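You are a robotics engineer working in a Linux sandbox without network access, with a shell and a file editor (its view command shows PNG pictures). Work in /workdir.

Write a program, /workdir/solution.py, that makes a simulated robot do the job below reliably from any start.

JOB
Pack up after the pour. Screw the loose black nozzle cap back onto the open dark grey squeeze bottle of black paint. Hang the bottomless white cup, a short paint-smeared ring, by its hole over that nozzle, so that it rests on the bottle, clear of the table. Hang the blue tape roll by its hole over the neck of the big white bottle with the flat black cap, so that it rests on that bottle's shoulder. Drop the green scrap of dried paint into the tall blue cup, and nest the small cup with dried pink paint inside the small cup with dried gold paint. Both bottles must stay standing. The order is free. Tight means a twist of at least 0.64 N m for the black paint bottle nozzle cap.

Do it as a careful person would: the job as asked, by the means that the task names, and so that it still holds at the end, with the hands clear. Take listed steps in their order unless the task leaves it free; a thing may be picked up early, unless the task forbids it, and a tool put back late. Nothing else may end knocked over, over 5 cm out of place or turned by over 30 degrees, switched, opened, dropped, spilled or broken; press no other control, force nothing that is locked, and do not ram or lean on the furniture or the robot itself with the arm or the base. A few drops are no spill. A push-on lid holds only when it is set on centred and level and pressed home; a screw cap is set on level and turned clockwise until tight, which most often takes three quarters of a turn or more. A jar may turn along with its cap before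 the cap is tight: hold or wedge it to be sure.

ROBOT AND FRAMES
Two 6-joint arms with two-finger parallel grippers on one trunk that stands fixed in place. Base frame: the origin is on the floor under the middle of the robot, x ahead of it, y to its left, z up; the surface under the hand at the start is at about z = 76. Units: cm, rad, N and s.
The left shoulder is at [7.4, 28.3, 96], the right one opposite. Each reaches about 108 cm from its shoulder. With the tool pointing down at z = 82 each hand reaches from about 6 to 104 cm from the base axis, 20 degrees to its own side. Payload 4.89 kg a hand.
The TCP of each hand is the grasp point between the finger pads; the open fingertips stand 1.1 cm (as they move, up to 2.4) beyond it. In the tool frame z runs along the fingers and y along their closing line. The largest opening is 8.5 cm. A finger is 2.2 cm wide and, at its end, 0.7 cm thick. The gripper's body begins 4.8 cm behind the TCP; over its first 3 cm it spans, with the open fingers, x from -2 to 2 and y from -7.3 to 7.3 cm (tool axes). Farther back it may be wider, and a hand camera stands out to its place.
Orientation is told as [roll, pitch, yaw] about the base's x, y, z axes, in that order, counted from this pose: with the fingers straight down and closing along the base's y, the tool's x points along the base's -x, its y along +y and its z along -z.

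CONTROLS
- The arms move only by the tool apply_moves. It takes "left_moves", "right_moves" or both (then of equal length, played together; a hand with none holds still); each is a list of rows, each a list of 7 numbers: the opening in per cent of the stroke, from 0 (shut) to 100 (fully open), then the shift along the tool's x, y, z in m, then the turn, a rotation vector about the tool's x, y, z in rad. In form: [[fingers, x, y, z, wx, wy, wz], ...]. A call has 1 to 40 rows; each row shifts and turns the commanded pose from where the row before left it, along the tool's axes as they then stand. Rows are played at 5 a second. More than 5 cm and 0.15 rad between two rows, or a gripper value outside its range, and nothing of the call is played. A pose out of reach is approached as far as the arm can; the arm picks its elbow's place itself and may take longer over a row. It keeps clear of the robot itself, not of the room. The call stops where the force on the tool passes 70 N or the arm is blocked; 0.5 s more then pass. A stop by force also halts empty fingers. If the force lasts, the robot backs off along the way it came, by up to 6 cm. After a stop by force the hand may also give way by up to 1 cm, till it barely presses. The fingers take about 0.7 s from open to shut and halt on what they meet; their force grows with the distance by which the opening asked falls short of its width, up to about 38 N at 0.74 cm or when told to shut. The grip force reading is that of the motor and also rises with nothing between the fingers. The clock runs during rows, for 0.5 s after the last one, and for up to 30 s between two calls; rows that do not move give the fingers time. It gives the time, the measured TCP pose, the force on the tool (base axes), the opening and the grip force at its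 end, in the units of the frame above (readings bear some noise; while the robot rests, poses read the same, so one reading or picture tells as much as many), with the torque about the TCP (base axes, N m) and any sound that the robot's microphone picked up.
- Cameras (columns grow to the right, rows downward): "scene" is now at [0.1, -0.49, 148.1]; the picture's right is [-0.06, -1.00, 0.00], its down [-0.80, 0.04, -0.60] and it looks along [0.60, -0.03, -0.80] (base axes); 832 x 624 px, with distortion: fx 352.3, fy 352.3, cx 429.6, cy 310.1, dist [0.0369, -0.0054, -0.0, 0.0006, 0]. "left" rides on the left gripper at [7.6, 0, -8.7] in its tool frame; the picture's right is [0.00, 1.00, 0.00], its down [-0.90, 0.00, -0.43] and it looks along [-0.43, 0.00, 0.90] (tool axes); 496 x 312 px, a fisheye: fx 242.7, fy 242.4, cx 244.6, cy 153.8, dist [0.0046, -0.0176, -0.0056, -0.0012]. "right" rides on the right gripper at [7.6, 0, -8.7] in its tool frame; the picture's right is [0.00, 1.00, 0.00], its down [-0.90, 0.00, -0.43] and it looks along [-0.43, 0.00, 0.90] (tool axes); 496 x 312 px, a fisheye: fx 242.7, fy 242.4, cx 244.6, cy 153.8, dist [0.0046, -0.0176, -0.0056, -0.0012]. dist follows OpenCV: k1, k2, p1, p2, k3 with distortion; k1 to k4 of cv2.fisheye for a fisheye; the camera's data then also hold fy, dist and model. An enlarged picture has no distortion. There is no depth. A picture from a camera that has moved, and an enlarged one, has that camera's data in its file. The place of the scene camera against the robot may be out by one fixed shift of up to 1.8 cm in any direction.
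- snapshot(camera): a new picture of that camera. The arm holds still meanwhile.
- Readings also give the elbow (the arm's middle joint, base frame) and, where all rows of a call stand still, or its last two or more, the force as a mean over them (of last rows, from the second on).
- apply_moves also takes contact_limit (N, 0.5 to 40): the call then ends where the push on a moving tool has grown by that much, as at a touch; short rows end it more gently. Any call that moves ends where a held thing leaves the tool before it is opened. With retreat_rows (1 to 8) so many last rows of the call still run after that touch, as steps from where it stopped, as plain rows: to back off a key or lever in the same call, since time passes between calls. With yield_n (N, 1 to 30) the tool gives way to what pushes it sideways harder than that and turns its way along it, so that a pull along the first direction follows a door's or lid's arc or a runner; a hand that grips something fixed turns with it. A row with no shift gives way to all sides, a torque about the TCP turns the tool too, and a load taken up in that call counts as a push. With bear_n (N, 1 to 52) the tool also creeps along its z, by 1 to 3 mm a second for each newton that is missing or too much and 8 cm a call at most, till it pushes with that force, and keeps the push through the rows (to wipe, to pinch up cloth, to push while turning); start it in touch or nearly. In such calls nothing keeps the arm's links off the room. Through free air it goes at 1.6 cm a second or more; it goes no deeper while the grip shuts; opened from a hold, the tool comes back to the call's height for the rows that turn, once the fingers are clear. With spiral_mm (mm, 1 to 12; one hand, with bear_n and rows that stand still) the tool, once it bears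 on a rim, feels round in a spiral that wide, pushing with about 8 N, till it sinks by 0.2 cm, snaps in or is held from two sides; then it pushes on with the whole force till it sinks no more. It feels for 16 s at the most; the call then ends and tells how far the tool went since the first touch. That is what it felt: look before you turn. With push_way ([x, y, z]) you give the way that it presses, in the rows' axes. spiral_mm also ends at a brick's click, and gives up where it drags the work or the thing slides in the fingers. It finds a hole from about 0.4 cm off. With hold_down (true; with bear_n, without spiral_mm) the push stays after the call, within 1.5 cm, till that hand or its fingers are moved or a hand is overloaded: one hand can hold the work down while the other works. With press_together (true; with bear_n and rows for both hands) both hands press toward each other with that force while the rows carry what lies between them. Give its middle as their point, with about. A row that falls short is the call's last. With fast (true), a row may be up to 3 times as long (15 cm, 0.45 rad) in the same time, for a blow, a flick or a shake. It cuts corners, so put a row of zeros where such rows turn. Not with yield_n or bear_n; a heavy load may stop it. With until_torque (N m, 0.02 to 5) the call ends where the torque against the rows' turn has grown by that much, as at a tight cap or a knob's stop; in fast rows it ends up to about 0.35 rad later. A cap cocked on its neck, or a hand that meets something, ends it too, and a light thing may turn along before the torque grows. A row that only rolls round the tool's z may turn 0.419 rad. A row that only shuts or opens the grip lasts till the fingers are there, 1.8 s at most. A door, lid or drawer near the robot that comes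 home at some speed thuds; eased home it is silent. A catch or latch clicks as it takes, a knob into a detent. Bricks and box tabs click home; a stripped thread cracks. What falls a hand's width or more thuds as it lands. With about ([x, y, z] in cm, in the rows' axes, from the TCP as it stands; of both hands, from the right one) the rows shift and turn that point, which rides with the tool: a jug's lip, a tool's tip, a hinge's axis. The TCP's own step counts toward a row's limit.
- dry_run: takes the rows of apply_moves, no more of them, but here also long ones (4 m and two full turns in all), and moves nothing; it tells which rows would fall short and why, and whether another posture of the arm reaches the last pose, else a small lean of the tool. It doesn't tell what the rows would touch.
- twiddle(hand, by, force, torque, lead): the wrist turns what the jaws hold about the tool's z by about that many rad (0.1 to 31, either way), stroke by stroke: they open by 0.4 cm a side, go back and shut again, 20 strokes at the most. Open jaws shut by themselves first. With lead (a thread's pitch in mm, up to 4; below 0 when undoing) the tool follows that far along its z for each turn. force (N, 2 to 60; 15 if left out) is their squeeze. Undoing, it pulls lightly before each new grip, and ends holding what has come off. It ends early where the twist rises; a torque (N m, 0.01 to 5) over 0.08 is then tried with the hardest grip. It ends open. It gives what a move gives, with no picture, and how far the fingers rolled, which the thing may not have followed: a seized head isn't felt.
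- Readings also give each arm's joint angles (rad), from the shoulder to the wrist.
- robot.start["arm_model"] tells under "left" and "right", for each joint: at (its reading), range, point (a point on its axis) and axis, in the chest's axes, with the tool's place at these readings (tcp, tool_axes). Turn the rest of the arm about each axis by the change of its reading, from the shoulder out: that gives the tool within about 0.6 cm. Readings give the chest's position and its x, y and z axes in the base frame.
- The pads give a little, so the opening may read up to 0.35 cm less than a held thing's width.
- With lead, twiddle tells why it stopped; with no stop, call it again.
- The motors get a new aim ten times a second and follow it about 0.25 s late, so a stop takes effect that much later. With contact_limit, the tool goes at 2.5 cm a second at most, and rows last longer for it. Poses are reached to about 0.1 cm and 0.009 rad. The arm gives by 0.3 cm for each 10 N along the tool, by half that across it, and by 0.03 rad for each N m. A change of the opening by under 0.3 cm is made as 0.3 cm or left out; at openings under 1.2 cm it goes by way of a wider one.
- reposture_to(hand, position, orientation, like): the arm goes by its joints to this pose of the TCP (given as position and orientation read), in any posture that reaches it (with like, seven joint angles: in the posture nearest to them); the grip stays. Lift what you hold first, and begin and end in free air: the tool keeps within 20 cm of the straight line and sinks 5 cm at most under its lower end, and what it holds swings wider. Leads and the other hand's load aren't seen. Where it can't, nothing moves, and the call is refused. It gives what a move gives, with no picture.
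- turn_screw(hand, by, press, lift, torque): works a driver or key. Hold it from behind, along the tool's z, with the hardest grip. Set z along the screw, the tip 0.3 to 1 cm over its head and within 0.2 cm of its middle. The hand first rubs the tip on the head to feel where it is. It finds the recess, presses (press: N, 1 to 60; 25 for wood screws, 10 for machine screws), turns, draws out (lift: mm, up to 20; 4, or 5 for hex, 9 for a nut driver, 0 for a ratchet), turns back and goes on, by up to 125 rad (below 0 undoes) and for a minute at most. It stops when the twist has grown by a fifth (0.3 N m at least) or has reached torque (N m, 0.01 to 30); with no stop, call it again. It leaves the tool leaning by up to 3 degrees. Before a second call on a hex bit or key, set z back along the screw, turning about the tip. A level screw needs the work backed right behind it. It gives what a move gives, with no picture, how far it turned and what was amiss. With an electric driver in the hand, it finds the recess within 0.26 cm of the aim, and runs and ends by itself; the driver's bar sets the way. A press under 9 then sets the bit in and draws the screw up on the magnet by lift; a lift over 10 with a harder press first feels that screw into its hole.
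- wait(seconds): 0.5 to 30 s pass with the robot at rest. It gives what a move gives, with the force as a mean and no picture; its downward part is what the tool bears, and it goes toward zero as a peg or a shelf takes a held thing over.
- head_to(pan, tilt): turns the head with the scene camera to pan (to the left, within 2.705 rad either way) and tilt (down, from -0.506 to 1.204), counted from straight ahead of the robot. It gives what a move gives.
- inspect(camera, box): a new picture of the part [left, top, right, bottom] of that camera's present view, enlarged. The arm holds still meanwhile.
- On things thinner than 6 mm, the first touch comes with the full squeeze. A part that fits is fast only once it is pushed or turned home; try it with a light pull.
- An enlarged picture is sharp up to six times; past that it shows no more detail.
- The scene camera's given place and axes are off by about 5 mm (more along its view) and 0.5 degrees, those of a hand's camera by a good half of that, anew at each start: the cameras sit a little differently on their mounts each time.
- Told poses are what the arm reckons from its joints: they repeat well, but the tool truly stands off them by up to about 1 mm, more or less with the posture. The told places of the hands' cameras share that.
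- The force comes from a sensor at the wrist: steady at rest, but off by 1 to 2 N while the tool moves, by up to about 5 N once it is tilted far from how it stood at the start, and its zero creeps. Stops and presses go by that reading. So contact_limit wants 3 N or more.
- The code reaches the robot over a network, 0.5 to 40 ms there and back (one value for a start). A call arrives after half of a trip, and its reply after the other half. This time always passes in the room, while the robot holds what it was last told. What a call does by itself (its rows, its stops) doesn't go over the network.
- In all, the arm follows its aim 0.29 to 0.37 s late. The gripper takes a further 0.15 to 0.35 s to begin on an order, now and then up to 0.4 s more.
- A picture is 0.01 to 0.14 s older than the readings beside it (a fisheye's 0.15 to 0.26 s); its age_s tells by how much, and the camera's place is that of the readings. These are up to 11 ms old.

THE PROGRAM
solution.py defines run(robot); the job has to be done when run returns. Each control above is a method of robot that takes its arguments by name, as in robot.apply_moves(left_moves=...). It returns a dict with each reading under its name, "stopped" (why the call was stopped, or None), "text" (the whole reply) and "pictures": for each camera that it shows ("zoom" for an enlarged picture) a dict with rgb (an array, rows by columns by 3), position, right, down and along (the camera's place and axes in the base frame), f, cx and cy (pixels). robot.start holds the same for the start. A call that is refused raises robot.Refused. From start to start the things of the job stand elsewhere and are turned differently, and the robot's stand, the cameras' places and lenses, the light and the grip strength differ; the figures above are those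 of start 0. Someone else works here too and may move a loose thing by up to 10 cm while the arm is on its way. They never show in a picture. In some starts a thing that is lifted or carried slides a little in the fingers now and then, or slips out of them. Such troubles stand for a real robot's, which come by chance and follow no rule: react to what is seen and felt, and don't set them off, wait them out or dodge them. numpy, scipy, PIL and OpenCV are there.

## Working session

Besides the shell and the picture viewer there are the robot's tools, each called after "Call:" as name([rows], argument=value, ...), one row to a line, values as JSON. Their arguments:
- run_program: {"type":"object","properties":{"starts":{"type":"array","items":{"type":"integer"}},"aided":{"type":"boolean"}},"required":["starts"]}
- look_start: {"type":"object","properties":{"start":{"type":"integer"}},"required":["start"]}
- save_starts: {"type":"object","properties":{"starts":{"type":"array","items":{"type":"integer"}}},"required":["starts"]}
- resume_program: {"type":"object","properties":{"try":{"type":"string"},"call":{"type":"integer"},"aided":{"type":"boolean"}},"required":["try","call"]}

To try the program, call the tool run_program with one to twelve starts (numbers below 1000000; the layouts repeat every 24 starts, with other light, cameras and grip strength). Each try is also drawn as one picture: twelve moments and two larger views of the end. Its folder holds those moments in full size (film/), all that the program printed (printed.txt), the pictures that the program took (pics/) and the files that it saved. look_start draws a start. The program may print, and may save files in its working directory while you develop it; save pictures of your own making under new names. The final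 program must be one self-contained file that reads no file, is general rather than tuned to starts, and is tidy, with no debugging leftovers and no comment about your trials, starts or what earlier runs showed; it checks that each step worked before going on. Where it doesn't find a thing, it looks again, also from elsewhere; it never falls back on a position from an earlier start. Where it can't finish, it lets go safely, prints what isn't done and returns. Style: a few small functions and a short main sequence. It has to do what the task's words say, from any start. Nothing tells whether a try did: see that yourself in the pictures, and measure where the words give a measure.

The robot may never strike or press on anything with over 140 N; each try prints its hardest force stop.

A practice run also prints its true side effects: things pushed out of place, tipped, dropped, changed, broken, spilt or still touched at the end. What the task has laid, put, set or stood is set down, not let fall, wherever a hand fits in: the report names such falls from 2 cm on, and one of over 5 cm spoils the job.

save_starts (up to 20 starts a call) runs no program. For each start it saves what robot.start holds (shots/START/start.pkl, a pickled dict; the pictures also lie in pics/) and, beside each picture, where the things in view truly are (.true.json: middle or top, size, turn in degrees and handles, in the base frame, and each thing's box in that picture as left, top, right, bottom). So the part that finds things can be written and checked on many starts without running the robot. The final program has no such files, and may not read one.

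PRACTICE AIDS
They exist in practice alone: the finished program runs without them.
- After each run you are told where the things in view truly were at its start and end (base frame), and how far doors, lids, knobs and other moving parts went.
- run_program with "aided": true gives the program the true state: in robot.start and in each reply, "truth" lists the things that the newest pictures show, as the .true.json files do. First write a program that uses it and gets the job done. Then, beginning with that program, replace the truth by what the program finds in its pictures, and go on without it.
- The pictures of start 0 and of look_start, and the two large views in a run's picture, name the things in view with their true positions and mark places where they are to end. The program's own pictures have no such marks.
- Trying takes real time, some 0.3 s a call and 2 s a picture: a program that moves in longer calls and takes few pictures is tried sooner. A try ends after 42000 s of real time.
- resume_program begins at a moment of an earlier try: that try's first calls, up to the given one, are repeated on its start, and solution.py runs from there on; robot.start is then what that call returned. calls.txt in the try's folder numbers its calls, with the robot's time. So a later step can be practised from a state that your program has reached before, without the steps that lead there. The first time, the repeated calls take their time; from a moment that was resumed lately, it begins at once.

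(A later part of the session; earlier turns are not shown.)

```bash
cd /workdir && ls && ls dev runs | head -120 && wc -l dev/sol.py && sed -n 1,330p dev/sol.py
```

```text
__pycache__
dev
pics
runs
shots
solution.py
start0
tab.py
dev:
aided1.py
build.sh
cal0.pkl
cal1.pkl
calib.py
data.py
dbg.py
drops.py
e1.py
ed.py
harness.py
kin.py
lib0.py
mont.py
odd.py
shape.py
show.sh
sol.py
sol_v0.py
sol_v1.py
sol_v2.py
story.py
t_col.py
t_false.py
t_load.py
t_nudge.py
v1.py
vis.py
x_crack.py
x_scrap.py

runs:
018_start10
018_start11
018_start12
018_start13
020_start14
020_start15
020_start16
020_start17
020_start18
020_start19
020_start20
020_start21
020_start22
020_start23
020_start24
020_start25
022_start15
022_start25
023_start26
023_start27
023_start28
023_start29
023_start30
023_start31
023_start32
023_start33
024_start34
024_start35
024_start36
024_start37
024_start38
024_start39
024_start40
024_start41
024_start42
024_start43
024_start44
024_start45
025_start27
025_start33
026_start33
026_start46
997 dev/sol.py
"""Packs up after the pour: caps the black bottle, bins the scrap, nests the cups, hangs the tape and the ring.

Lengths are in cm. A thing's pose is its middle and its axis; a hand's pose is its place and roll, pitch, yaw.
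"""
from collections import namedtuple
from contextlib import contextmanager
from functools import lru_cache
from itertools import chain

import cv2
import numpy as np
from scipy.optimize import least_squares
from scipy.spatial.transform import Rotation

TABLE = 76.0
CANVAS, BOX_TOP = TABLE + 8.9, TABLE + 22.2
APRON, BOX_DEPTH = 30.1, 64.5  # from the box's near wall to the table's front edge and to its own far wall
UP = np.array([0.0, 0.0, 1.0])
LIFT = np.array([0.0, 0.0, 1.0, 0.0, 0.0, 0.0])
DOWN = np.diag([-1.0, 1.0, -1.0])
SIDE = {'left': 1, 'right': -1}
SEEN, LIKELY, SURE = 0.27, 0.35, 0.42
CUPS = ('blue', 'gold', 'pink')
PITCHES = (-60, -45, -37, -30, -22, -15, 0, 15, 30, 45)
RNG = np.random.default_rng(0)

# Outline of each thing about its axis: radius, height, and the colour of the face that follows.
SHAPES = {
    'black': [(0, 0, 'slate'), (3.58, 0, 'slate'), (3.63, 16.6, 'slate'), (2.42, 18.9, 'slate'), (2.15, 19.1, 'slate'),
              (2.1, 20.8, 'black'), (2.05, 15, 'black'), (0, 15, '')],
    'white': [(0, 0, 'white'), (4.02, 0, 'white'), (4.02, 20.4, 'white'), (3.5, 21.45, 'white'), (1.65, 23.1, 'dark'),
              (1.68, 25, 'dark'), (0, 25, '')],
    'blue': [(0, 0, 'sky'), (3.05, 0, 'sky'), (4.4, 11, 'sky'), (3, 0.3, 'sky'), (0, 0.3, '')],
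    'tape': [(3.78, 0, 'core'), (4.12, 0, 'blue'), (5.57, 0, 'blue'), (5.57, 2.45, 'blue'), (4.12, 2.45, 'core'),
             (3.78, 2.45, 'core'), (3.78, 0, '')],
    'pink': [(0, 0, 'grey'), (2.2, 0, 'grey'), (3, 5.8, 'grey'), (3.08, 5.95, 'pink'), (2.05, 0.2, 'pink'), (0, 0.2, '')],
    'gold': [(0, 0, 'grey'), (2.1, 0, 'grey'), (2.97, 5.95, 'gold'), (2.05, 0.2, 'gold'), (0, 0.2, '')],
    'cap': [(0, 1.2, 'dark'), (2.35, 1.2, 'black'), (2.35, 0, 'dark'), (2.58, 0, 'black'), (2.52, 1.4, 'dark'),
            (0.65, 1.42, 'black'), (0.23, 4.4, 'black'), (0, 4.4, '')],
    'ring': [(3.35, 0, 'lilac'), (3.25, 0.1, 'lilac'), (2.72, 3.75, 'lilac'), (3.2, 0.1, 'lilac'), (3.35, 0, '')],
    'scrap': [(0, 0, 'green'), (0.65, 0, 'green'), (0.65, 5, 'green'), (0, 5, '')],
}
# Tilts, in degrees, at which a thing comes to rest after a fall.
FALLEN = {'cap': (91, 127), 'ring': (99, 180), 'pink': (81, 180), 'tape': (90,)}
# Middle and spread of each colour in log(red/green), log(blue/green) and log brightness.
COLOURS = {
    'slate': ((-0.05, 0.16, -0.65), (0.09, 0.09, 0.35)), 'dark': ((0, 0.06, -0.9), (0.09, 0.1, 0.4)),
    'black': ((0, 0.06, -1.1), (0.1, 0.14, 0.5)), 'white': ((0.02, 0, -0.1), (0.08, 0.08, 0.4)),
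    'lilac': ((0.02, 0.09, -0.05), (0.08, 0.08, 0.45)), 'core': ((0.1, -0.16, -0.4), (0.1, 0.12, 0.5)),
    'blue': ((-0.3, 0.46, -0.45), (0.12, 0.13, 0.6)), 'sky': ((-0.39, 0.39, -0.45), (0.14, 0.13, 0.5)),
    'grey': ((0.1, -0.05, -0.3), (0.25, 0.25, 0.5)), 'pink': ((0.85, 0.55, -0.7), (0.3, 0.22, 0.7)),
    'gold': ((0.34, -0.85, -0.8), (0.12, 0.35, 0.6)), 'green': ((-0.33, -0.55, -0.5), (0.11, 0.18, 0.6)),
}
TABLE_HUE = (0.025, -0.045)
# Openings round a thing, on it, asked of it and to let it go; where the pads hold it: along its axis, short of
# the tips and to the side; the hand's roll; and by how many rad the fingers may slant against the thing.
Grip = namedtuple('Grip', 'wide width tight release along depth aside roll slant')
GRIPS = {
    'black': Grip(8.5, 7.1, 6.4, 8.5, 1.8, 0.8, 0, 0, 1),
    'cap': Grip(7.2, 5.1, 0, 6.5, -1.3, 0.7, 0, 0, 2),
    'scrap': Grip(6.6, 4.2, 3.9, 5.4, 0, 0.6, 0, 0, 0.3),
    'pink': Grip(8.5, 6.1, 5.6, 7.5, 2.4, 0.9, 0, 0, 2.4),
    'tape': Grip(4.5, 1.95, 0, 2.6, 0.4, 0.85, 4.7, 0, 0.8),
    'ring': Grip(3, 0.6, 0, 1.5, 0.7, 0.85, 2.85, -0.14, 0.6),
    'fallen ring': Grip(8.5, 6.35, 5.3, 8.5, 0, 1.2, 0, 0, 2.7),
}
# What a thing goes on or into, the height of its middle there, the play in that height, and how far the
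# hand moves on to see past it.
Goal = namedtuple('Goal', 'base height play ahead')
GOALS = {
    'cap': Goal('black', 22, 0.45, 3), 'scrap': Goal('blue', 10.5, 2, 4), 'pink': Goal('gold', 5, 0.8, 3),
    'tape': Goal('white', 21.9, 1.9, 0), 'ring': Goal('cap', 20, 2.1, 3),
}


class Trouble(Exception):
    """A step did not go as it should."""


class Cramped(Trouble):
    """No hand has the room or the reach for a step."""


@contextmanager
def noting(subject):
    """Report trouble and carry on."""
    try:
        yield
    except Trouble as trouble:
        print(f'Trouble with {subject}: {trouble}.')


# ---------------------------------------------------------------- shapes

def unit(v):
    return v / (np.linalg.norm(v, axis=-1, keepdims=True) + 1e-9)


def outline(kind):
    """Radii and heights of a thing's outline, counted from its middle."""
    r, z = np.array([point[:2] for point in SHAPES[kind]], float).T
    return r, z - z.max() / 2


def surface(kind, pose):
    """Points on a thing, by turn about its axis and by corner of its outline."""
    r, z = outline(kind)
    side, turn = unit(np.cross(pose[3:], [0.6, 0.8, 0.3])), np.linspace(0, 2 * np.pi, 17)[:, None, None]
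    return pose[:3] + z[:, None] * pose[3:] + r[:, None] * (np.cos(turn) * side + np.sin(turn) * np.cross(pose[3:], side))


def bounds(kind, pose):
    """The heights of a thing's foot and top, and its radius on the floor plan."""
    points = surface(kind, pose)
    return points[..., 2].min(), points[..., 2].max(), np.linalg.norm(points[..., :2] - pose[:2], axis=-1).max()


def leaning(tilts):
    """Axes with these tilts, in degrees, toward all sides."""
    return np.array([(np.sin(t) * np.cos(a), np.sin(t) * np.sin(a), np.cos(t)) for t in np.radians(tilts)
                     for a in np.linspace(0, 2 * np.pi, max(1, round(18 * np.sin(t))), endpoint=False)])


def rests(kind, level, fallen=True):
    """Poses in which a thing can rest at the origin of a surface at this level."""
    axes = [(1, 0, 0)] if kind == 'scrap' else leaning((0,) + FALLEN.get(kind, ()) * fallen)
    return np.array([(0, 0, level - bounds(kind, np.r_[0, 0, 0, a])[0], *a) for a in axes])


def cast(kind, eye, targets):
    """Where the rays from eye to targets first meet a thing: the share of the way, and the face."""
    r, z = outline(kind)
    z = z + 1e-4 * np.arange(len(z))
    slope, ray = np.diff(r) / np.diff(z), (targets - eye)[:, :, None]
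    base, rise = r[:-1] + slope * (eye[2] - z[:-1]), slope * ray[:, 2]
    a, b = ray[:, 0] ** 2 + ray[:, 1] ** 2 - rise ** 2, eye[0] * ray[:, 0] - base * rise
    with np.errstate(invalid='ignore', divide='ignore'):
        t = (-b - np.sign(np.diff(z)) * np.sqrt(b * b - a * (eye[0] ** 2 - base ** 2))) / a
        share = (eye[2] + t * ray[:, 2] - z[:-1]) / np.diff(z)
        t = np.where((share >= 0) & (share <= 1) & (t > 0), t, np.inf)
    return t.min(1), t.argmin(1)


def visible_edges(kind, eye):
    """Points, with their tangents, on the rims, colour borders and flanks of a thing that the eye sees."""
    r, z = outline(kind)
    dr, dz, gap, edges = np.diff(r), np.diff(z), np.hypot(r.max(), z.max()) / 10, []
    colours = [point[2] for point in SHAPES[kind][:-1]]
    for i in range(len(dr)):
        turn = np.linspace(0, 2 * np.pi, int(2 * np.pi * r[i] / min(gap, 0.4)), endpoint=False)
        facing = [dz[j] * (eye[0] * np.cos(turn) - r[i]) > dr[j] * (eye[2] - z[i]) for j in (i - 1, i)]
        for a in turn[(facing[0] != facing[1]) | (colours[i - 1] != colours[i])]:
            edges.append((r[i] * np.cos(a), r[i] * np.sin(a), z[i], -np.sin(a), np.cos(a), 0))
        cos = (r[i] + dr[i] / dz[i] * (eye[2] - z[i])) / eye[0] if dz[i] > 0 else 1
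        for sin in (np.sqrt(1 - cos ** 2), -np.sqrt(1 - cos ** 2)) if abs(cos) < 1 else ():
            start, way = np.array([r[i] * cos, r[i] * sin, z[i]]), np.array([dr[i] * cos, dr[i] * sin, dz[i]])
            count = round(np.linalg.norm(np.cross(way, unit(eye))) / gap)
            edges += [(*(start + way * (k + 0.5) / count), *unit(way)) for k in range(count)]
    edges = np.array(edges)
    return edges[cast(kind, eye, edges[:, :3])[0] > 1 - 0.03 / np.linalg.norm(eye)]


@lru_cache(maxsize=None)
def template(kind, elevation, distance):
    """What an eye in a thing's xz plane sees: points on edges, along them and on faces, and the faces' colours."""
    r, z = outline(kind)
    sin, cos = np.sin(elevation), np.cos(elevation)
    eye = max(distance, 1.2 * np.hypot(r.max(), z.max())) * np.array([cos, 0, sin])
    edges, across = visible_edges(kind, eye), np.linspace(-1, 1, 23)
    grid = np.stack(np.meshgrid(across * r.max(), across * (abs(r.max() * sin) + z.max() * cos)), -1).reshape(-1, 2)
    grid = grid @ [[0, 1, 0], [-sin, 0, cos]]
    share, face = cast(kind, eye, grid)
    hit = np.flatnonzero(np.isfinite(share))
    hit = hit[::len(hit) // 64 + 1]
    points = np.vstack([edges[:, :3], edges[:, :3] + 0.1 * edges[:, 3:], eye + share[hit, None] * (grid[hit] - eye)])
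    colours = np.float32([COLOURS[point[2]] for point in SHAPES[kind][:-1]])
    return points.astype(np.float32), len(edges), colours[face[hit]]


# ---------------------------------------------------------------- seeing

class View:
    """One picture with its camera."""

    def __init__(self, camera, picture, error, tint):
        self.camera, self.picture, self.maps = camera, picture, {}
        self.correct(error)
        self.log = np.log(picture['rgb'].astype(np.float32) + 15) - np.float32([tint[0], 0, tint[1]])
        red, green, blue = cv2.split(self.log)
        light = (red + green + blue) / 3
        self.colour = cv2.merge([red - green, blue - green, light - float(np.percentile(light, 78))])
        rows, columns = np.indices(light.shape)
        rim = picture['f'] if picture.get('model') == 'fisheye' else np.inf
        self.free = np.float32(np.hypot(columns - picture['cx'], rows - picture['cy']) < rim)

    def correct(self, error):
        """Take a shift and a turn of the camera, both in its own axes, into account."""
        axes = np.array([self.picture[name] for name in ('right', 'down', 'along')], float).T
        self.place = np.float32(self.picture['position'] + axes @ error[:3])
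        self.axes = np.float32(axes @ Rotation.from_rotvec(error[3:]).as_matrix())

    def project(self, points):
        lens = self.picture
        x, y, z = np.moveaxis((np.float32(points) - self.place) @ self.axes, -1, 0)
        k, off = [float(value) for value in lens.get('dist', (0, 0))], np.hypot(x, y) + 1e-6
        if lens.get('model') == 'fisheye':
            angle = np.arctan2(off, z)
            a = np.minimum(angle, 1.3) ** 2
            scale = angle * (1 + a * (k[0] + a * (k[1] + a * (k[2] + a * k[3])))) / off
        else:
            angle = off / np.maximum(z, 1e-3)
            a = np.minimum(angle, 1.7) ** 2
            scale = angle * (1 + a * (k[0] + a * k[1])) / off
        across, down = lens['f'] * scale * x, lens.get('fy', lens['f']) * scale * y
        return np.float32(across + lens['cx']), np.float32(down + lens['cy'])

    def hide(self, corners):
        """Leave out the part of the picture that a convex body covers."""
        pixels = np.clip(np.stack(self.project(corners.reshape(-1, 3)), -1), -5000, 5000)
        cv2.fillConvexPoly(self.free, cv2.convexHull(np.int32(pixels.round())), 0)

    def hide_thing(self, kind, pose):
        points = surface(kind, pose)
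        for i in range(len(points) - 1):
            self.hide(points[i:i + 2])

    def hide_things(self, things):
        for kind, pose in things.items():
            self.hide_thing(kind, pose)

    def edges(self, blur):
        """Each pixel's edge strength against its surround, as a vector at twice the edge's angle."""
        if blur not in self.maps:
            smooth = cv2.GaussianBlur(self.log, None, blur)
            gx, gy = cv2.Sobel(smooth, -1, 1, 0), cv2.Sobel(smooth, -1, 0, 1)
            xx, xy, yy = (gx * gx).sum(2), (gx * gy).sum(2), (gy * gy).sum(2)
            size = np.sqrt(xx + yy) + 1e-6
            norm = size * (cv2.dilate(size, np.ones((4 * blur + 1,) * 2)) + 0.5 / blur)
            self.maps[blur] = cv2.merge([(yy - xx) / norm, -2 * xy / norm])
        return self.maps[blur]

    def match(self, points, count, colours, edges):
        """How well rows of template points lie on edges and on faces of the right colour."""
        u, v = self.project(points)
        free = cv2.remap(self.free, u, v, cv2.INTER_NEAREST)
        du, dv = u[:, count:2 * count] - u[:, :count], v[:, count:2 * count] - v[:, :count]
        field = cv2.remap(edges, u[:, :count], v[:, :count], cv2.INTER_LINEAR)
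        edge = (field[..., 0] * (du * du - dv * dv) + field[..., 1] * 2 * du * dv) / (du * du + dv * dv + 1e-9)
        edge = (edge * free[:, :count]).sum(1) / (0.75 * free[:, :count] + 0.25).sum(1)
        miss = cv2.remap(self.colour, u, v, cv2.INTER_NEAREST)[:, 2 * count:] - colours[:, 0]
        miss, free = np.minimum(((miss / colours[:, 1]) ** 2).sum(2), 8), free[:, 2 * count:]
        miss = ((miss * free + 0.8 * (1 - free)).sum(1) + 8) / ((0.9 * free + 0.1).sum(1) + 1)
        return edge * np.exp(-np.maximum(miss - 2.5, 0) / 2)

    def score(self, kind, poses, slack, squeeze=np.eye(3)):
        """How well a thing in each of the poses, which are good to slack cm, matches the picture."""
        middle, axis = poses[:, :3], poses[:, 3:]
        way, distance = unit(self.place - middle), np.linalg.norm(self.place - middle, axis=1) + 1
        side = unit(np.cross(axis, way + 1e-6))
        frames = np.float32(np.stack([np.cross(side, axis), side, axis], 1) @ squeeze)
        keys = np.round(np.arcsin(np.clip((way * axis).sum(1), -1, 1)) * 15.2) + 1j * np.round(np.log(distance) * 5)
        blur = 2 ** int(np.clip(np.round(np.log2(0.4 * slack * self.picture['f'] / distance.min())), 0, 3))
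        scores = np.zeros(len(poses))
        for key in np.unique(keys):
            points, count, colours = template(kind, key.real / 15.4, np.exp(key.imag / 5) - 1)
            rows = np.flatnonzero(keys == key)
            scores[rows] = self.match(middle[rows, None] + points @ frames[rows], count, colours, self.edges(blur))
        return scores

    def refine(self, kind, pose, spread, squeeze=np.eye(3)):
        """Best score and pose near the given pose; the rows of spread are the shifts and turns allowed."""
        twist = np.zeros(6)
        for _ in range(30):
            slack = np.linalg.norm(spread * [1, 1, 1, 3, 3, 3])
            twists = twist + np.r_[[np.zeros(6)], RNG.standard_normal((80, len(spread))) @ spread]
            poses = np.c_[pose[:3] + twists[:, :3], Rotation.from_rotvec(twists[:, 3:]).apply(pose[3:])]
            scores = self.score(kind, poses, slack, squeeze)
            best = np.argsort(-scores)[:12]
            twist, spread = twists[best].mean(0), (twists[best] - twist) / np.sqrt(12)
            if slack < 0.04:
                break
        return scores[best[0]], poses[best[0]]

    def unchanged(self, earlier):
        """The pixels that show, with all around them, the same bare background as an earlier view."""
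        change = cv2.GaussianBlur(self.log - earlier.log, None, 1.5)
        same = np.abs(change - np.median(change, (0, 1))).max(2) < 0.15
        return cv2.erode(same * self.free * earlier.free, np.ones((13, 13)))

    def plan(self, image, low, high, level):
        """An image of this view, laid out on a level plane between two corners in cells of 1/8 cm."""
        x, y = np.meshgrid(*[np.arange(a, b, 0.125) for a, b in zip(low, high)], indexing='ij')
        return cv2.remap(image, *self.project(np.dstack([x, y, np.full_like(x, level)])), cv2.INTER_LINEAR)


def best_of(matches):
    return max(matches, key=lambda match: match[0], default=(0, None))


def search_scrap(view, low, high, level):
    """Score and pose of the green patch that is most like the scrap in size."""
    low, high, (middle, spread) = np.subtract(low, 3), np.add(high, 3), COLOURS['green']
    green = (((view.plan(view.colour, low, high, level) - middle) / spread) ** 2).sum(2) < 6
    green &= view.plan(view.free, low, high, level) > 0.5
    count, labels = cv2.connectedComponents(cv2.morphologyEx(np.uint8(green), cv2.MORPH_CLOSE, np.ones((5, 5))))
    matches = []
    for label in range(1, count):
        points = low + np.argwhere(labels == label) / 8
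        axes = np.linalg.svd(points - points.mean(0), full_matrices=False)[2]
        if len(axes) == 2:
            spans = points @ axes.T
            miss = np.log(len(points) / 64 / 8.5) ** 2 + 4 * np.log((np.ptp(spans[:, 0]) + 0.1) / 5) ** 2
            matches.append((0.6 * np.exp(-miss / 2), np.r_[(spans.min(0) + spans.max(0)) / 2 @ axes, level, axes[0], 0]))
    return best_of(matches)


def search(view, kind, low, high, poses, possible=None):
    """Best score and pose of a thing, given its poses at the origin, between two corners of the floor plan."""
    if kind == 'scrap':
        return search_scrap(view, low, high, poses[0, 2])
    step = outline(kind)[0].max() / 3
    x, y = np.meshgrid(*[np.arange(a, b + step, step) for a, b in zip(low, high)])
    poses = (np.c_[x.ravel(), y.ravel(), np.zeros((x.size, 4))][:, None] + poses).reshape(-1, 6)
    poses = poses[possible(poses[:, :3])] if possible else poses
    if not len(poses):
        return 0, None
    scores = np.concatenate([view.score(kind, part, step) for part in np.array_split(poses, len(poses) // 4000 + 1)])
    poses = np.repeat(poses[np.argsort(-scores)[:150]], 10, 0)
    poses[:, :2] += RNG.uniform(-step / 2, step / 2, (len(poses), 2))
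    scores, matches = view.score(kind, poses, step / 3), []
```

```bash
cd /workdir && sed -n 330,680p dev/sol.py
```

```text
    scores, matches = view.score(kind, poses, step / 3), []
    while len(matches) < 4 and scores.max() > max(0.6 * best_of(matches)[0], 0.03):
        pose = poses[scores.argmax()]
        matches.append(view.refine(kind, pose, np.diag([step / 3, step / 3, 0, 0, 0, 0.15])))
        scores[np.linalg.norm((poses - pose) * [1, 1, 1, 3, 3, 3], axis=1) < 2] = 0
    return best_of(matches)


def track(view, kind, pose, radius, others=()):
    """Score and pose of a thing near its last pose: lying as it did, or in one of the other poses."""
    poses = np.array([pose * [0, 0, 1, 1, 1, 1], *others])
    return search(view, kind, pose[:2] - radius, pose[:2] + radius, poses)


def loosen(view, kind, match):
    """The match, or a clearly better one for which the thing tilts, rises or sinks."""
    if kind in ('scrap', 'black') or not 0 < match[0] < SURE + 0.06:
        return match
    loose = best_of(view.refine(kind, match[1], np.diag([0.3, 0.3, 0.5, 0.12, 0.12, 0.12])) for _ in range(2))
    return loose if loose[0] > match[0] + 0.06 else match


def box_front(view):
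    """The x of the cardboard box's near wall, from the box's two long rims and the table's front edge."""
    lines = [(-APRON, TABLE, 1), (0, BOX_TOP, 1), (BOX_DEPTH, BOX_TOP, 4)]
    strength = sum(view.plan(view.edges(blur)[..., 0], (40 + x, -20), (80 + x, 20), z).mean(1)[:300] for x, z, blur in lines)
    if strength.max() < 0.5:
        raise Trouble('the table with the cardboard box is not in sight')
    return 40 + strength.argmax() / 8


def table_tint(view, wall):
    """By how much the colour of the table in front of the box is off in a view."""
    strip = (wall - APRON + 2, -30), (wall - 2, 30), TABLE
    hues = view.plan(view.colour, *strip)[view.plan(view.free, *strip) > 0.5, :2]
    return np.median(hues, 0) - TABLE_HUE if len(hues) > 10000 else np.zeros(2)


# ---------------------------------------------------------------- moving

def axes_of(poses):
    return Rotation.from_euler('xyz', poses[..., 3:]).as_matrix() @ DOWN


def hand_turns(pitches, step, first=0):
    """Poses of a hand at the origin, with these pitches and a yaw every step degrees from the first on."""
    yaws = first + np.radians(range(0, 360, step))
    return np.array([(0, 0, 0, 0, pitch, yaw) for pitch in np.radians(pitches) for yaw in yaws])


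def tips(width):
    """How far the fingertips stand beyond the TCP at this opening."""
    return np.sqrt(32.5 - (width / 2 - 0.6) ** 2) - 3.28


def hand_blocks(width):
    """Points that fill the blocks of a hand, in its own axes; the six blocks of the fingers come first."""
    y, z = width / 2, tips(width)
    finger = np.array([((-1.1, y, z - 3.75), (1.1, y + 1.4, z)), ((-1.4, y - 0.3, z - 5.5), (1.4, y + 3.3, z - 3.75)),
                       ((-2, 0, -7.8), (2, max(y + 3.1, 6), -4.8))])
    body = [((-3.75, -3.75, -20), (3.75, 3.75, -7.8)), ((-5.5, -2.5, -11.5), (9.7, 2.5, -8))]
    return [np.stack(np.meshgrid(*[np.linspace(a, b, int(abs(b - a) / 3.5) + 2) for a, b in block.T]), -1).reshape(-1, 3)
            for block in np.vstack([finger, finger * [1, -1, 1], body])]


def arm_shape(hand, poses):
    """For poses of a hand: the arm's heading, points along its wrist and forearm, and how far its reach is overstepped."""
    along, shoulder = axes_of(poses)[..., 2], np.array([6, 42 * SIDE[hand], 96])
    wrist = poses[:, :3] - 24.2 * along
    x, y = (wrist - shoulder)[:, :2].T
    heading = np.arctan2(y, x) + SIDE[hand] * np.arcsin(np.minimum(13.3 / np.hypot(x, y), 1))
    across = np.c_[-np.sin(heading), np.cos(heading), 0 * heading]
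    joint = wrist + 10 * unit(np.cross(across, along))
    end = joint + 13.3 * SIDE[hand] * across
    span, way = np.linalg.norm(end - shoulder, axis=1, keepdims=True), unit(end - shoulder)
    middle = (span + 270 / span) / 2
    elbow = shoulder + middle * way + np.sqrt(np.maximum(42.5 ** 2 - middle ** 2, 0)) * np.cross(way, across)
    strain = np.maximum(span[:, 0] - 80.5, 0) + np.maximum(29 - np.hypot(x, y), 0)
    return heading, np.stack([wrist, joint, (joint + end) / 2, *np.linspace(end, elbow, 9)], 1), strain


def between(poses, step=4.0, turn=0.14):
    """The way through the poses in steps no longer than step cm and turn rad."""
    way = [poses[0]]
    for a, b in zip(poses, poses[1:]):
        count = int(max(np.linalg.norm((b - a)[:3]) / step, np.abs(b - a)[3:].sum() / turn)) + 1
        way += list(np.linspace(a, b, count + 1)[1:])
    return np.array(way)


def backed(poses, distance):
    """Poses of a hand, drawn back along its fingers."""
    return poses - distance * np.concatenate([axes_of(poses)[..., 2], 0 * poses[..., 3:]], -1)


def to_world(hand_pose, pose):
    axes = axes_of(hand_pose)
    return np.r_[hand_pose[:3] + axes @ pose[:3], axes @ pose[3:]]


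def to_hand(hand_pose, pose):
    axes = axes_of(hand_pose)
    return np.r_[(pose[:3] - hand_pose[:3]) @ axes, pose[3:] @ axes]


class Rig:
    """The robot, with what is known of its cameras and of the things around it."""

    def __init__(self, robot):
        self.robot, self.readings = robot, dict(robot.start)
        self.errors = {camera: np.zeros(6) for camera in ('scene', *SIDE)}
        self.tints = dict.fromkeys(self.errors, (0, 0))
        self.opening = dict.fromkeys(SIDE, 8.5)
        self.things, self.loads, self.grips = {}, {}, {}
        self.wall, self.backdrop, self.tight = np.inf, None, False

    def call(self, name, **arguments):
        try:
            reply = getattr(self.robot, name)(**arguments)
        except self.robot.Refused as refusal:
            raise Trouble(f'{name} was refused: {refusal}') from refusal
        self.readings.update(reply)
        return reply

    def pose(self, hand):
        """The hand's pose, its yaw counted the way that the wrist is wound."""
        pose, joints = np.r_[self.readings[hand + '_position'], self.readings[hand + '_orientation']], self.readings[hand + '_joint angles']
        pose[5] += 2 * np.pi * round((SIDE[hand] * (joints[6] - joints[0]) - pose[5]) / (2 * np.pi))
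        return pose

    def width(self, hand):
        return self.readings[hand + '_gripper_width']

    def view(self, camera, picture):
        view = View(camera, picture, self.errors[camera], self.tints[camera])
        if camera in SIDE:
            for block in hand_blocks(self.width(camera))[:6]:
                view.hide(self.pose(camera)[:3] + block @ axes_of(self.pose(camera)).T)
        return view

    def look(self, camera):
        return self.view(camera, self.call('snapshot', camera=camera)['pictures'][camera])

    def zoom(self, view, point):
        """An enlarged view of what lies round a point."""
        size = np.array(view.free.shape[::-1])
        corner = np.clip(np.array(view.project(point)) - 0.2 * size, 0, 0.6 * size)
        box = np.r_[corner, corner + 0.4 * size].astype(int).tolist()
        return self.view(view.camera, self.call('inspect', camera=view.camera, box=box)['pictures']['zoom'])

    def rows(self, hand, way):
        axes = axes_of(way)
        shifts = np.einsum('nij,ni->nj', axes[:-1], np.diff(way[:, :3], axis=0)) / 100
        turns = Rotation.from_matrix(axes[:-1].transpose(0, 2, 1) @ axes[1:]).as_rotvec()
        return np.c_[np.full(len(turns), self.opening[hand] / 8.5 * 100), shifts, turns].tolist()

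    def move(self, hand, poses, touch=None, step=4.0):
        """Go through the poses; tells whether the hand got there without a touch of that many N."""
        rows = self.rows(hand, between([self.pose(hand), *poses], step))
        for i in range(0, len(rows), 40):
            stop = self.call('apply_moves', **{hand + '_moves': rows[i:i + 40]}, **({'contact_limit': touch} if touch else {}))['stopped']
            if stop and touch and 'as much as was asked' in stop:
                return False
            if stop:
                raise Trouble(stop)
        if np.linalg.norm((self.pose(hand) - poses[-1])[:3]) > 2:
            raise Trouble(f'the {hand} hand fell short')
        return True

    def fingers(self, hand, opening):
        self.opening[hand] = min(opening, 8.5)
        self.call('apply_moves', **{hand + '_moves': self.rows(hand, np.array([self.pose(hand)] * 3))})

    def reaches(self, hand, poses):
        rows = self.rows(hand, between([self.pose(hand), *poses], 25, 0.8))
        return 'every row is in reach' in self.call('dry_run', **{hand + '_moves': rows[:40]})['text']

    def gaps(self, points, spared=None, cups_tall=False):
        """How far each point is from the box's wall and from the things, but for those at the spared place."""
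        gaps = np.maximum(np.abs(points[..., 0] - self.wall - 1.5) - 1.5, points[..., 2] - BOX_TOP)
        for kind, pose in self.things.items():
            if spared is None or np.linalg.norm(pose[:2] - spared[:2]) > 2.5:
                _, top, radius = bounds(kind, pose)
                beside = np.hypot(points[..., 0] - pose[0], points[..., 1] - pose[1]) - radius
                above = -np.inf if cups_tall and kind in CUPS else points[..., 2] - top
                gaps = np.minimum(gaps, np.maximum(beside, above))
        return gaps

    def room(self, hand, poses, opening, spared=None):
        """For each pose, the smallest gap that the hand, its load and the arm leave."""
        points = np.vstack(hand_blocks(opening))
        if hand in self.loads:
            points = np.vstack([points, surface(*self.loads[hand])[::2].reshape(-1, 3)])
        gaps = self.gaps(poses[:, None, :3] + points @ axes_of(poses).transpose(0, 2, 1), spared)
        return np.minimum(gaps.min(1), self.gaps(arm_shape(hand, poses)[1], spared).min(1) - 4.3)

    def route(self, hand, goal):
        """A short way to the goal that clears everything and carries no load over an open cup."""
        start, routes = self.pose(hand), []
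        aside = np.r_[np.cross(unit((goal - start)[:3] * [1, 1, 0]), UP), 0, 0, 0]
        for rise in (0, 4, 8, 13, 19, 26, 34):
            height = max(start[2], goal[2]) + rise
            for early, bow, late in ((0, 0, 1), (0.4, 0, 1), (0, 0, 0.6), (0, 13, 1), (0, -13, 1)):
                tops = [start + share * (goal - start) for share in (early, 0.5, late)]
                tops = [top + (height - top[2]) * LIFT + bow * aside * (i == 1) for i, top in enumerate(tops)]
                way = between([start, *tops, goal], 3, 0.3)
                cost = 20 * np.maximum(3 - self.room(hand, way, max(self.opening[hand], self.width(hand))), 0) ** 2
                cost += np.linalg.norm(np.diff(way[:, :3], axis=0, prepend=way[:1, :3]), axis=1) + 10 * arm_shape(hand, way)[2]
                if hand in self.loads:
                    cost += 2 * np.maximum(5 - self.gaps(way[:, :3], goal, cups_tall=True), 0)
                routes.append((-cost.sum(), [*tops, goal]))
        return best_of(routes)[1]

    def travel(self, hand, goal):
        self.move(hand, self.route(hand, goal))

    def park(self, *hands):
        for hand in hands:
            home = np.array([40, 52 * SIDE[hand], TABLE + 38, 0, 0, 0])
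            if np.linalg.norm(self.pose(hand) - home) > 1:
                self.travel(hand, home)

    def choose(self, hands, poses, costs, opening, spared, floor):
        """The cheapest hand and pose that has room, also on the way in, and is in reach."""
        options, body = [], np.vstack(hand_blocks(opening)[4:])
        height = (poses[:, None, :3] + body @ axes_of(poses).transpose(0, 2, 1))[..., 2].min(1) - floor
        for hand in hands:
            heading, arm, strain = arm_shape(hand, poses)
            twist = (poses[:, 5] - heading + np.pi) % (2 * np.pi) - np.pi
            room = [self.room(hand, backed(poses, back), opening, spared) for back in (0, 3, 6, 10)]
            room = np.min([*room, height, arm[..., 2].min(1) - TABLE - 5], 0)
            total = costs + np.maximum(2 - room, 0) ** 2 + strain + 0.25 * twist ** 2
            total += 0.03 * np.abs(arm[:, 0, 1] - 42 * SIDE[hand])
            for i in np.flatnonzero((room > -0.3) & (np.abs(twist) < 2.9) & np.isfinite(costs)):
                options.append((total[i], hand, np.r_[poses[i, :5], heading[i] + twist[i]]))
        for _, hand, pose in sorted(options, key=lambda option: option[0])[:25]:
            if self.reaches(hand, [*self.route(hand, backed(pose, 10)), pose]):
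                return hand, pose
        raise Cramped('no hand has room or reach')


# ---------------------------------------------------------------- finding

def face_table(rig):
    """Turn the head to the table, and learn from the table's colour how each camera is tinted."""
    views = {camera: rig.view(camera, picture) for camera, picture in rig.robot.start['pictures'].items()}
    rig.call('head_to', pan=0, tilt=0.9)
    rig.park(*SIDE)
    rig.wall = box_front(rig.look('scene'))
    rig.tints.update({camera: table_tint(view, rig.wall) for camera, view in views.items()})


def overview(rig):
    """A view from the head with the known things left out; notes which of them have been moved."""
    rig.park(*SIDE)
    view = rig.look('scene')
    rig.wall = box_front(view)
    for kind in filter(rig.things.__contains__, SHAPES):
        if track(view, kind, rig.things[kind], 1)[0] < SEEN / 2:
            score, pose = track(view, kind, rig.things[kind], 11)
            if score > SURE:
                rig.things[kind] = pose
        view.hide_thing(kind, rig.things[kind])
    return view


def close_views(rig, into_box):
    """Views of the table from above, taken with the hands, with the known things left out."""
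    for x, y in [(12, 15), (12, -5)] * into_box + [(-2, 22), (-2, -18), (-2, 2), (-18, 30), (-18, -20)]:
        hand = 'left' if y >= 0 else 'right'
        rig.park(*set(SIDE) - {hand})
        rig.opening[hand] = 8.5
        rig.travel(hand, np.array([rig.wall + x, y, TABLE + 34, 0, 0, 0]))
        view = rig.look(hand)
        view.hide_things(rig.things)
        yield view


def open_places(rig, view):
    """A test for places where a lost thing may lie: changed since the backdrop was taken, or hidden from the head."""
    bare = view.unchanged(rig.backdrop)

    def possible(places):
        u, v = np.int32(view.project(places))
        way = places - view.place
        walled = (places[:, 0] > rig.wall) & (view.place[2] + way[:, 2] / way[:, 0] * (rig.wall - view.place[0]) < BOX_TOP + 1)
        return walled | (bare[v.clip(0, len(bare) - 1), u.clip(0, bare.shape[1] - 1)] == 0)
    return possible


def hunt(rig, view, kind, possible):
    """Score and pose of a thing: standing anywhere or, given a test of places, also fallen there."""
    fallen = possible is not None
    areas = [((rig.wall - 33, -62), (rig.wall - 2, 62), TABLE)] if fallen or kind != 'ring' else []
    if kind == 'ring':
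        areas.append(((rig.wall + 12, -30), (rig.wall + 52, 40), CANVAS))
        areas += [((rig.wall + 3, -35), (rig.wall + 35, 45), TABLE + 0.5)] * fallen
    return best_of(search(view, kind, low, high, rests(kind, level, fallen), possible) for low, high, level in areas)


def confirm(rig, view, kind, pose, fallen):
    """Score and pose of a thing in an enlarged view of the place where it seems to be."""
    view = rig.zoom(view, pose[:3])
    view.hide_things(rig.things)
    return loosen(view, kind, track(view, kind, pose, 1.5, rests(kind, bounds(kind, pose)[0], fallen)))


def survey(rig, wanted, lost=False):
    """Find the wanted things: from the head and, while one is in doubt, from above with the hands."""
    best = dict.fromkeys(wanted, (SEEN, None))
    for kind in wanted:
        rig.things.pop(kind, None)
    first = overview(rig)
    possible = open_places(rig, first) if lost else None
    rig.backdrop = rig.backdrop if lost else first
    for view in chain([first], close_views(rig, 'ring' in wanted)):
        for kind in filter(lambda kind: kind not in rig.things, 2 * wanted):
            score, pose = hunt(rig, view, kind, possible)
            if score > SEEN / 2:
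                view.hide_thing(kind, pose)
                match = (score, pose) if score > SURE and not lost else confirm(rig, view, kind, pose, lost)
                best[kind] = best_of([best[kind], match])
            if best[kind][0] > LIKELY:
                rig.things[kind] = best[kind][1]
        if all(kind in rig.things for kind in wanted):
            break
    rig.things.update({kind: pose for kind, (score, pose) in best.items() if score > SEEN})


def relocate(rig, view, kind):
    """Score and pose of a thing where it was last seen, or as far from there as someone may have moved it."""
    pose = rig.things[kind]
    if kind in FALLEN and pose[5] < 0.97:
        return track(view, kind, pose, 1.5, rests(kind, bounds(kind, pose)[0]))
    match = track(view, kind, pose, 1)
    if match[0] > SURE:
        return match
    view.hide_things({other: place for other, place in rig.things.items() if np.linalg.norm((place - pose)[:2]) > 4})
    moved = track(view, kind, pose, 11)
    return moved if moved[0] > max(match[0] + 0.03, LIKELY) else match


def adjust(rig, sightings):
    """Fit the cameras' errors and the things' places to all the rays along which things were seen."""
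    kinds, cameras = sorted({kind for _, _, kind, _ in sightings}), list(rig.errors)
    old = np.array([rig.errors[camera] for camera in cameras])
    likely = np.array([[1.2] * 3 + [0.01] * 3] + [[0.25, 0.25, 0.4] + [0.006] * 3] * 2)

    def misses(values):
        changes, places, out = values[:18].reshape(3, 6), values[18:].reshape(-1, 2), []
        for camera, view, kind, pose in sightings:
```

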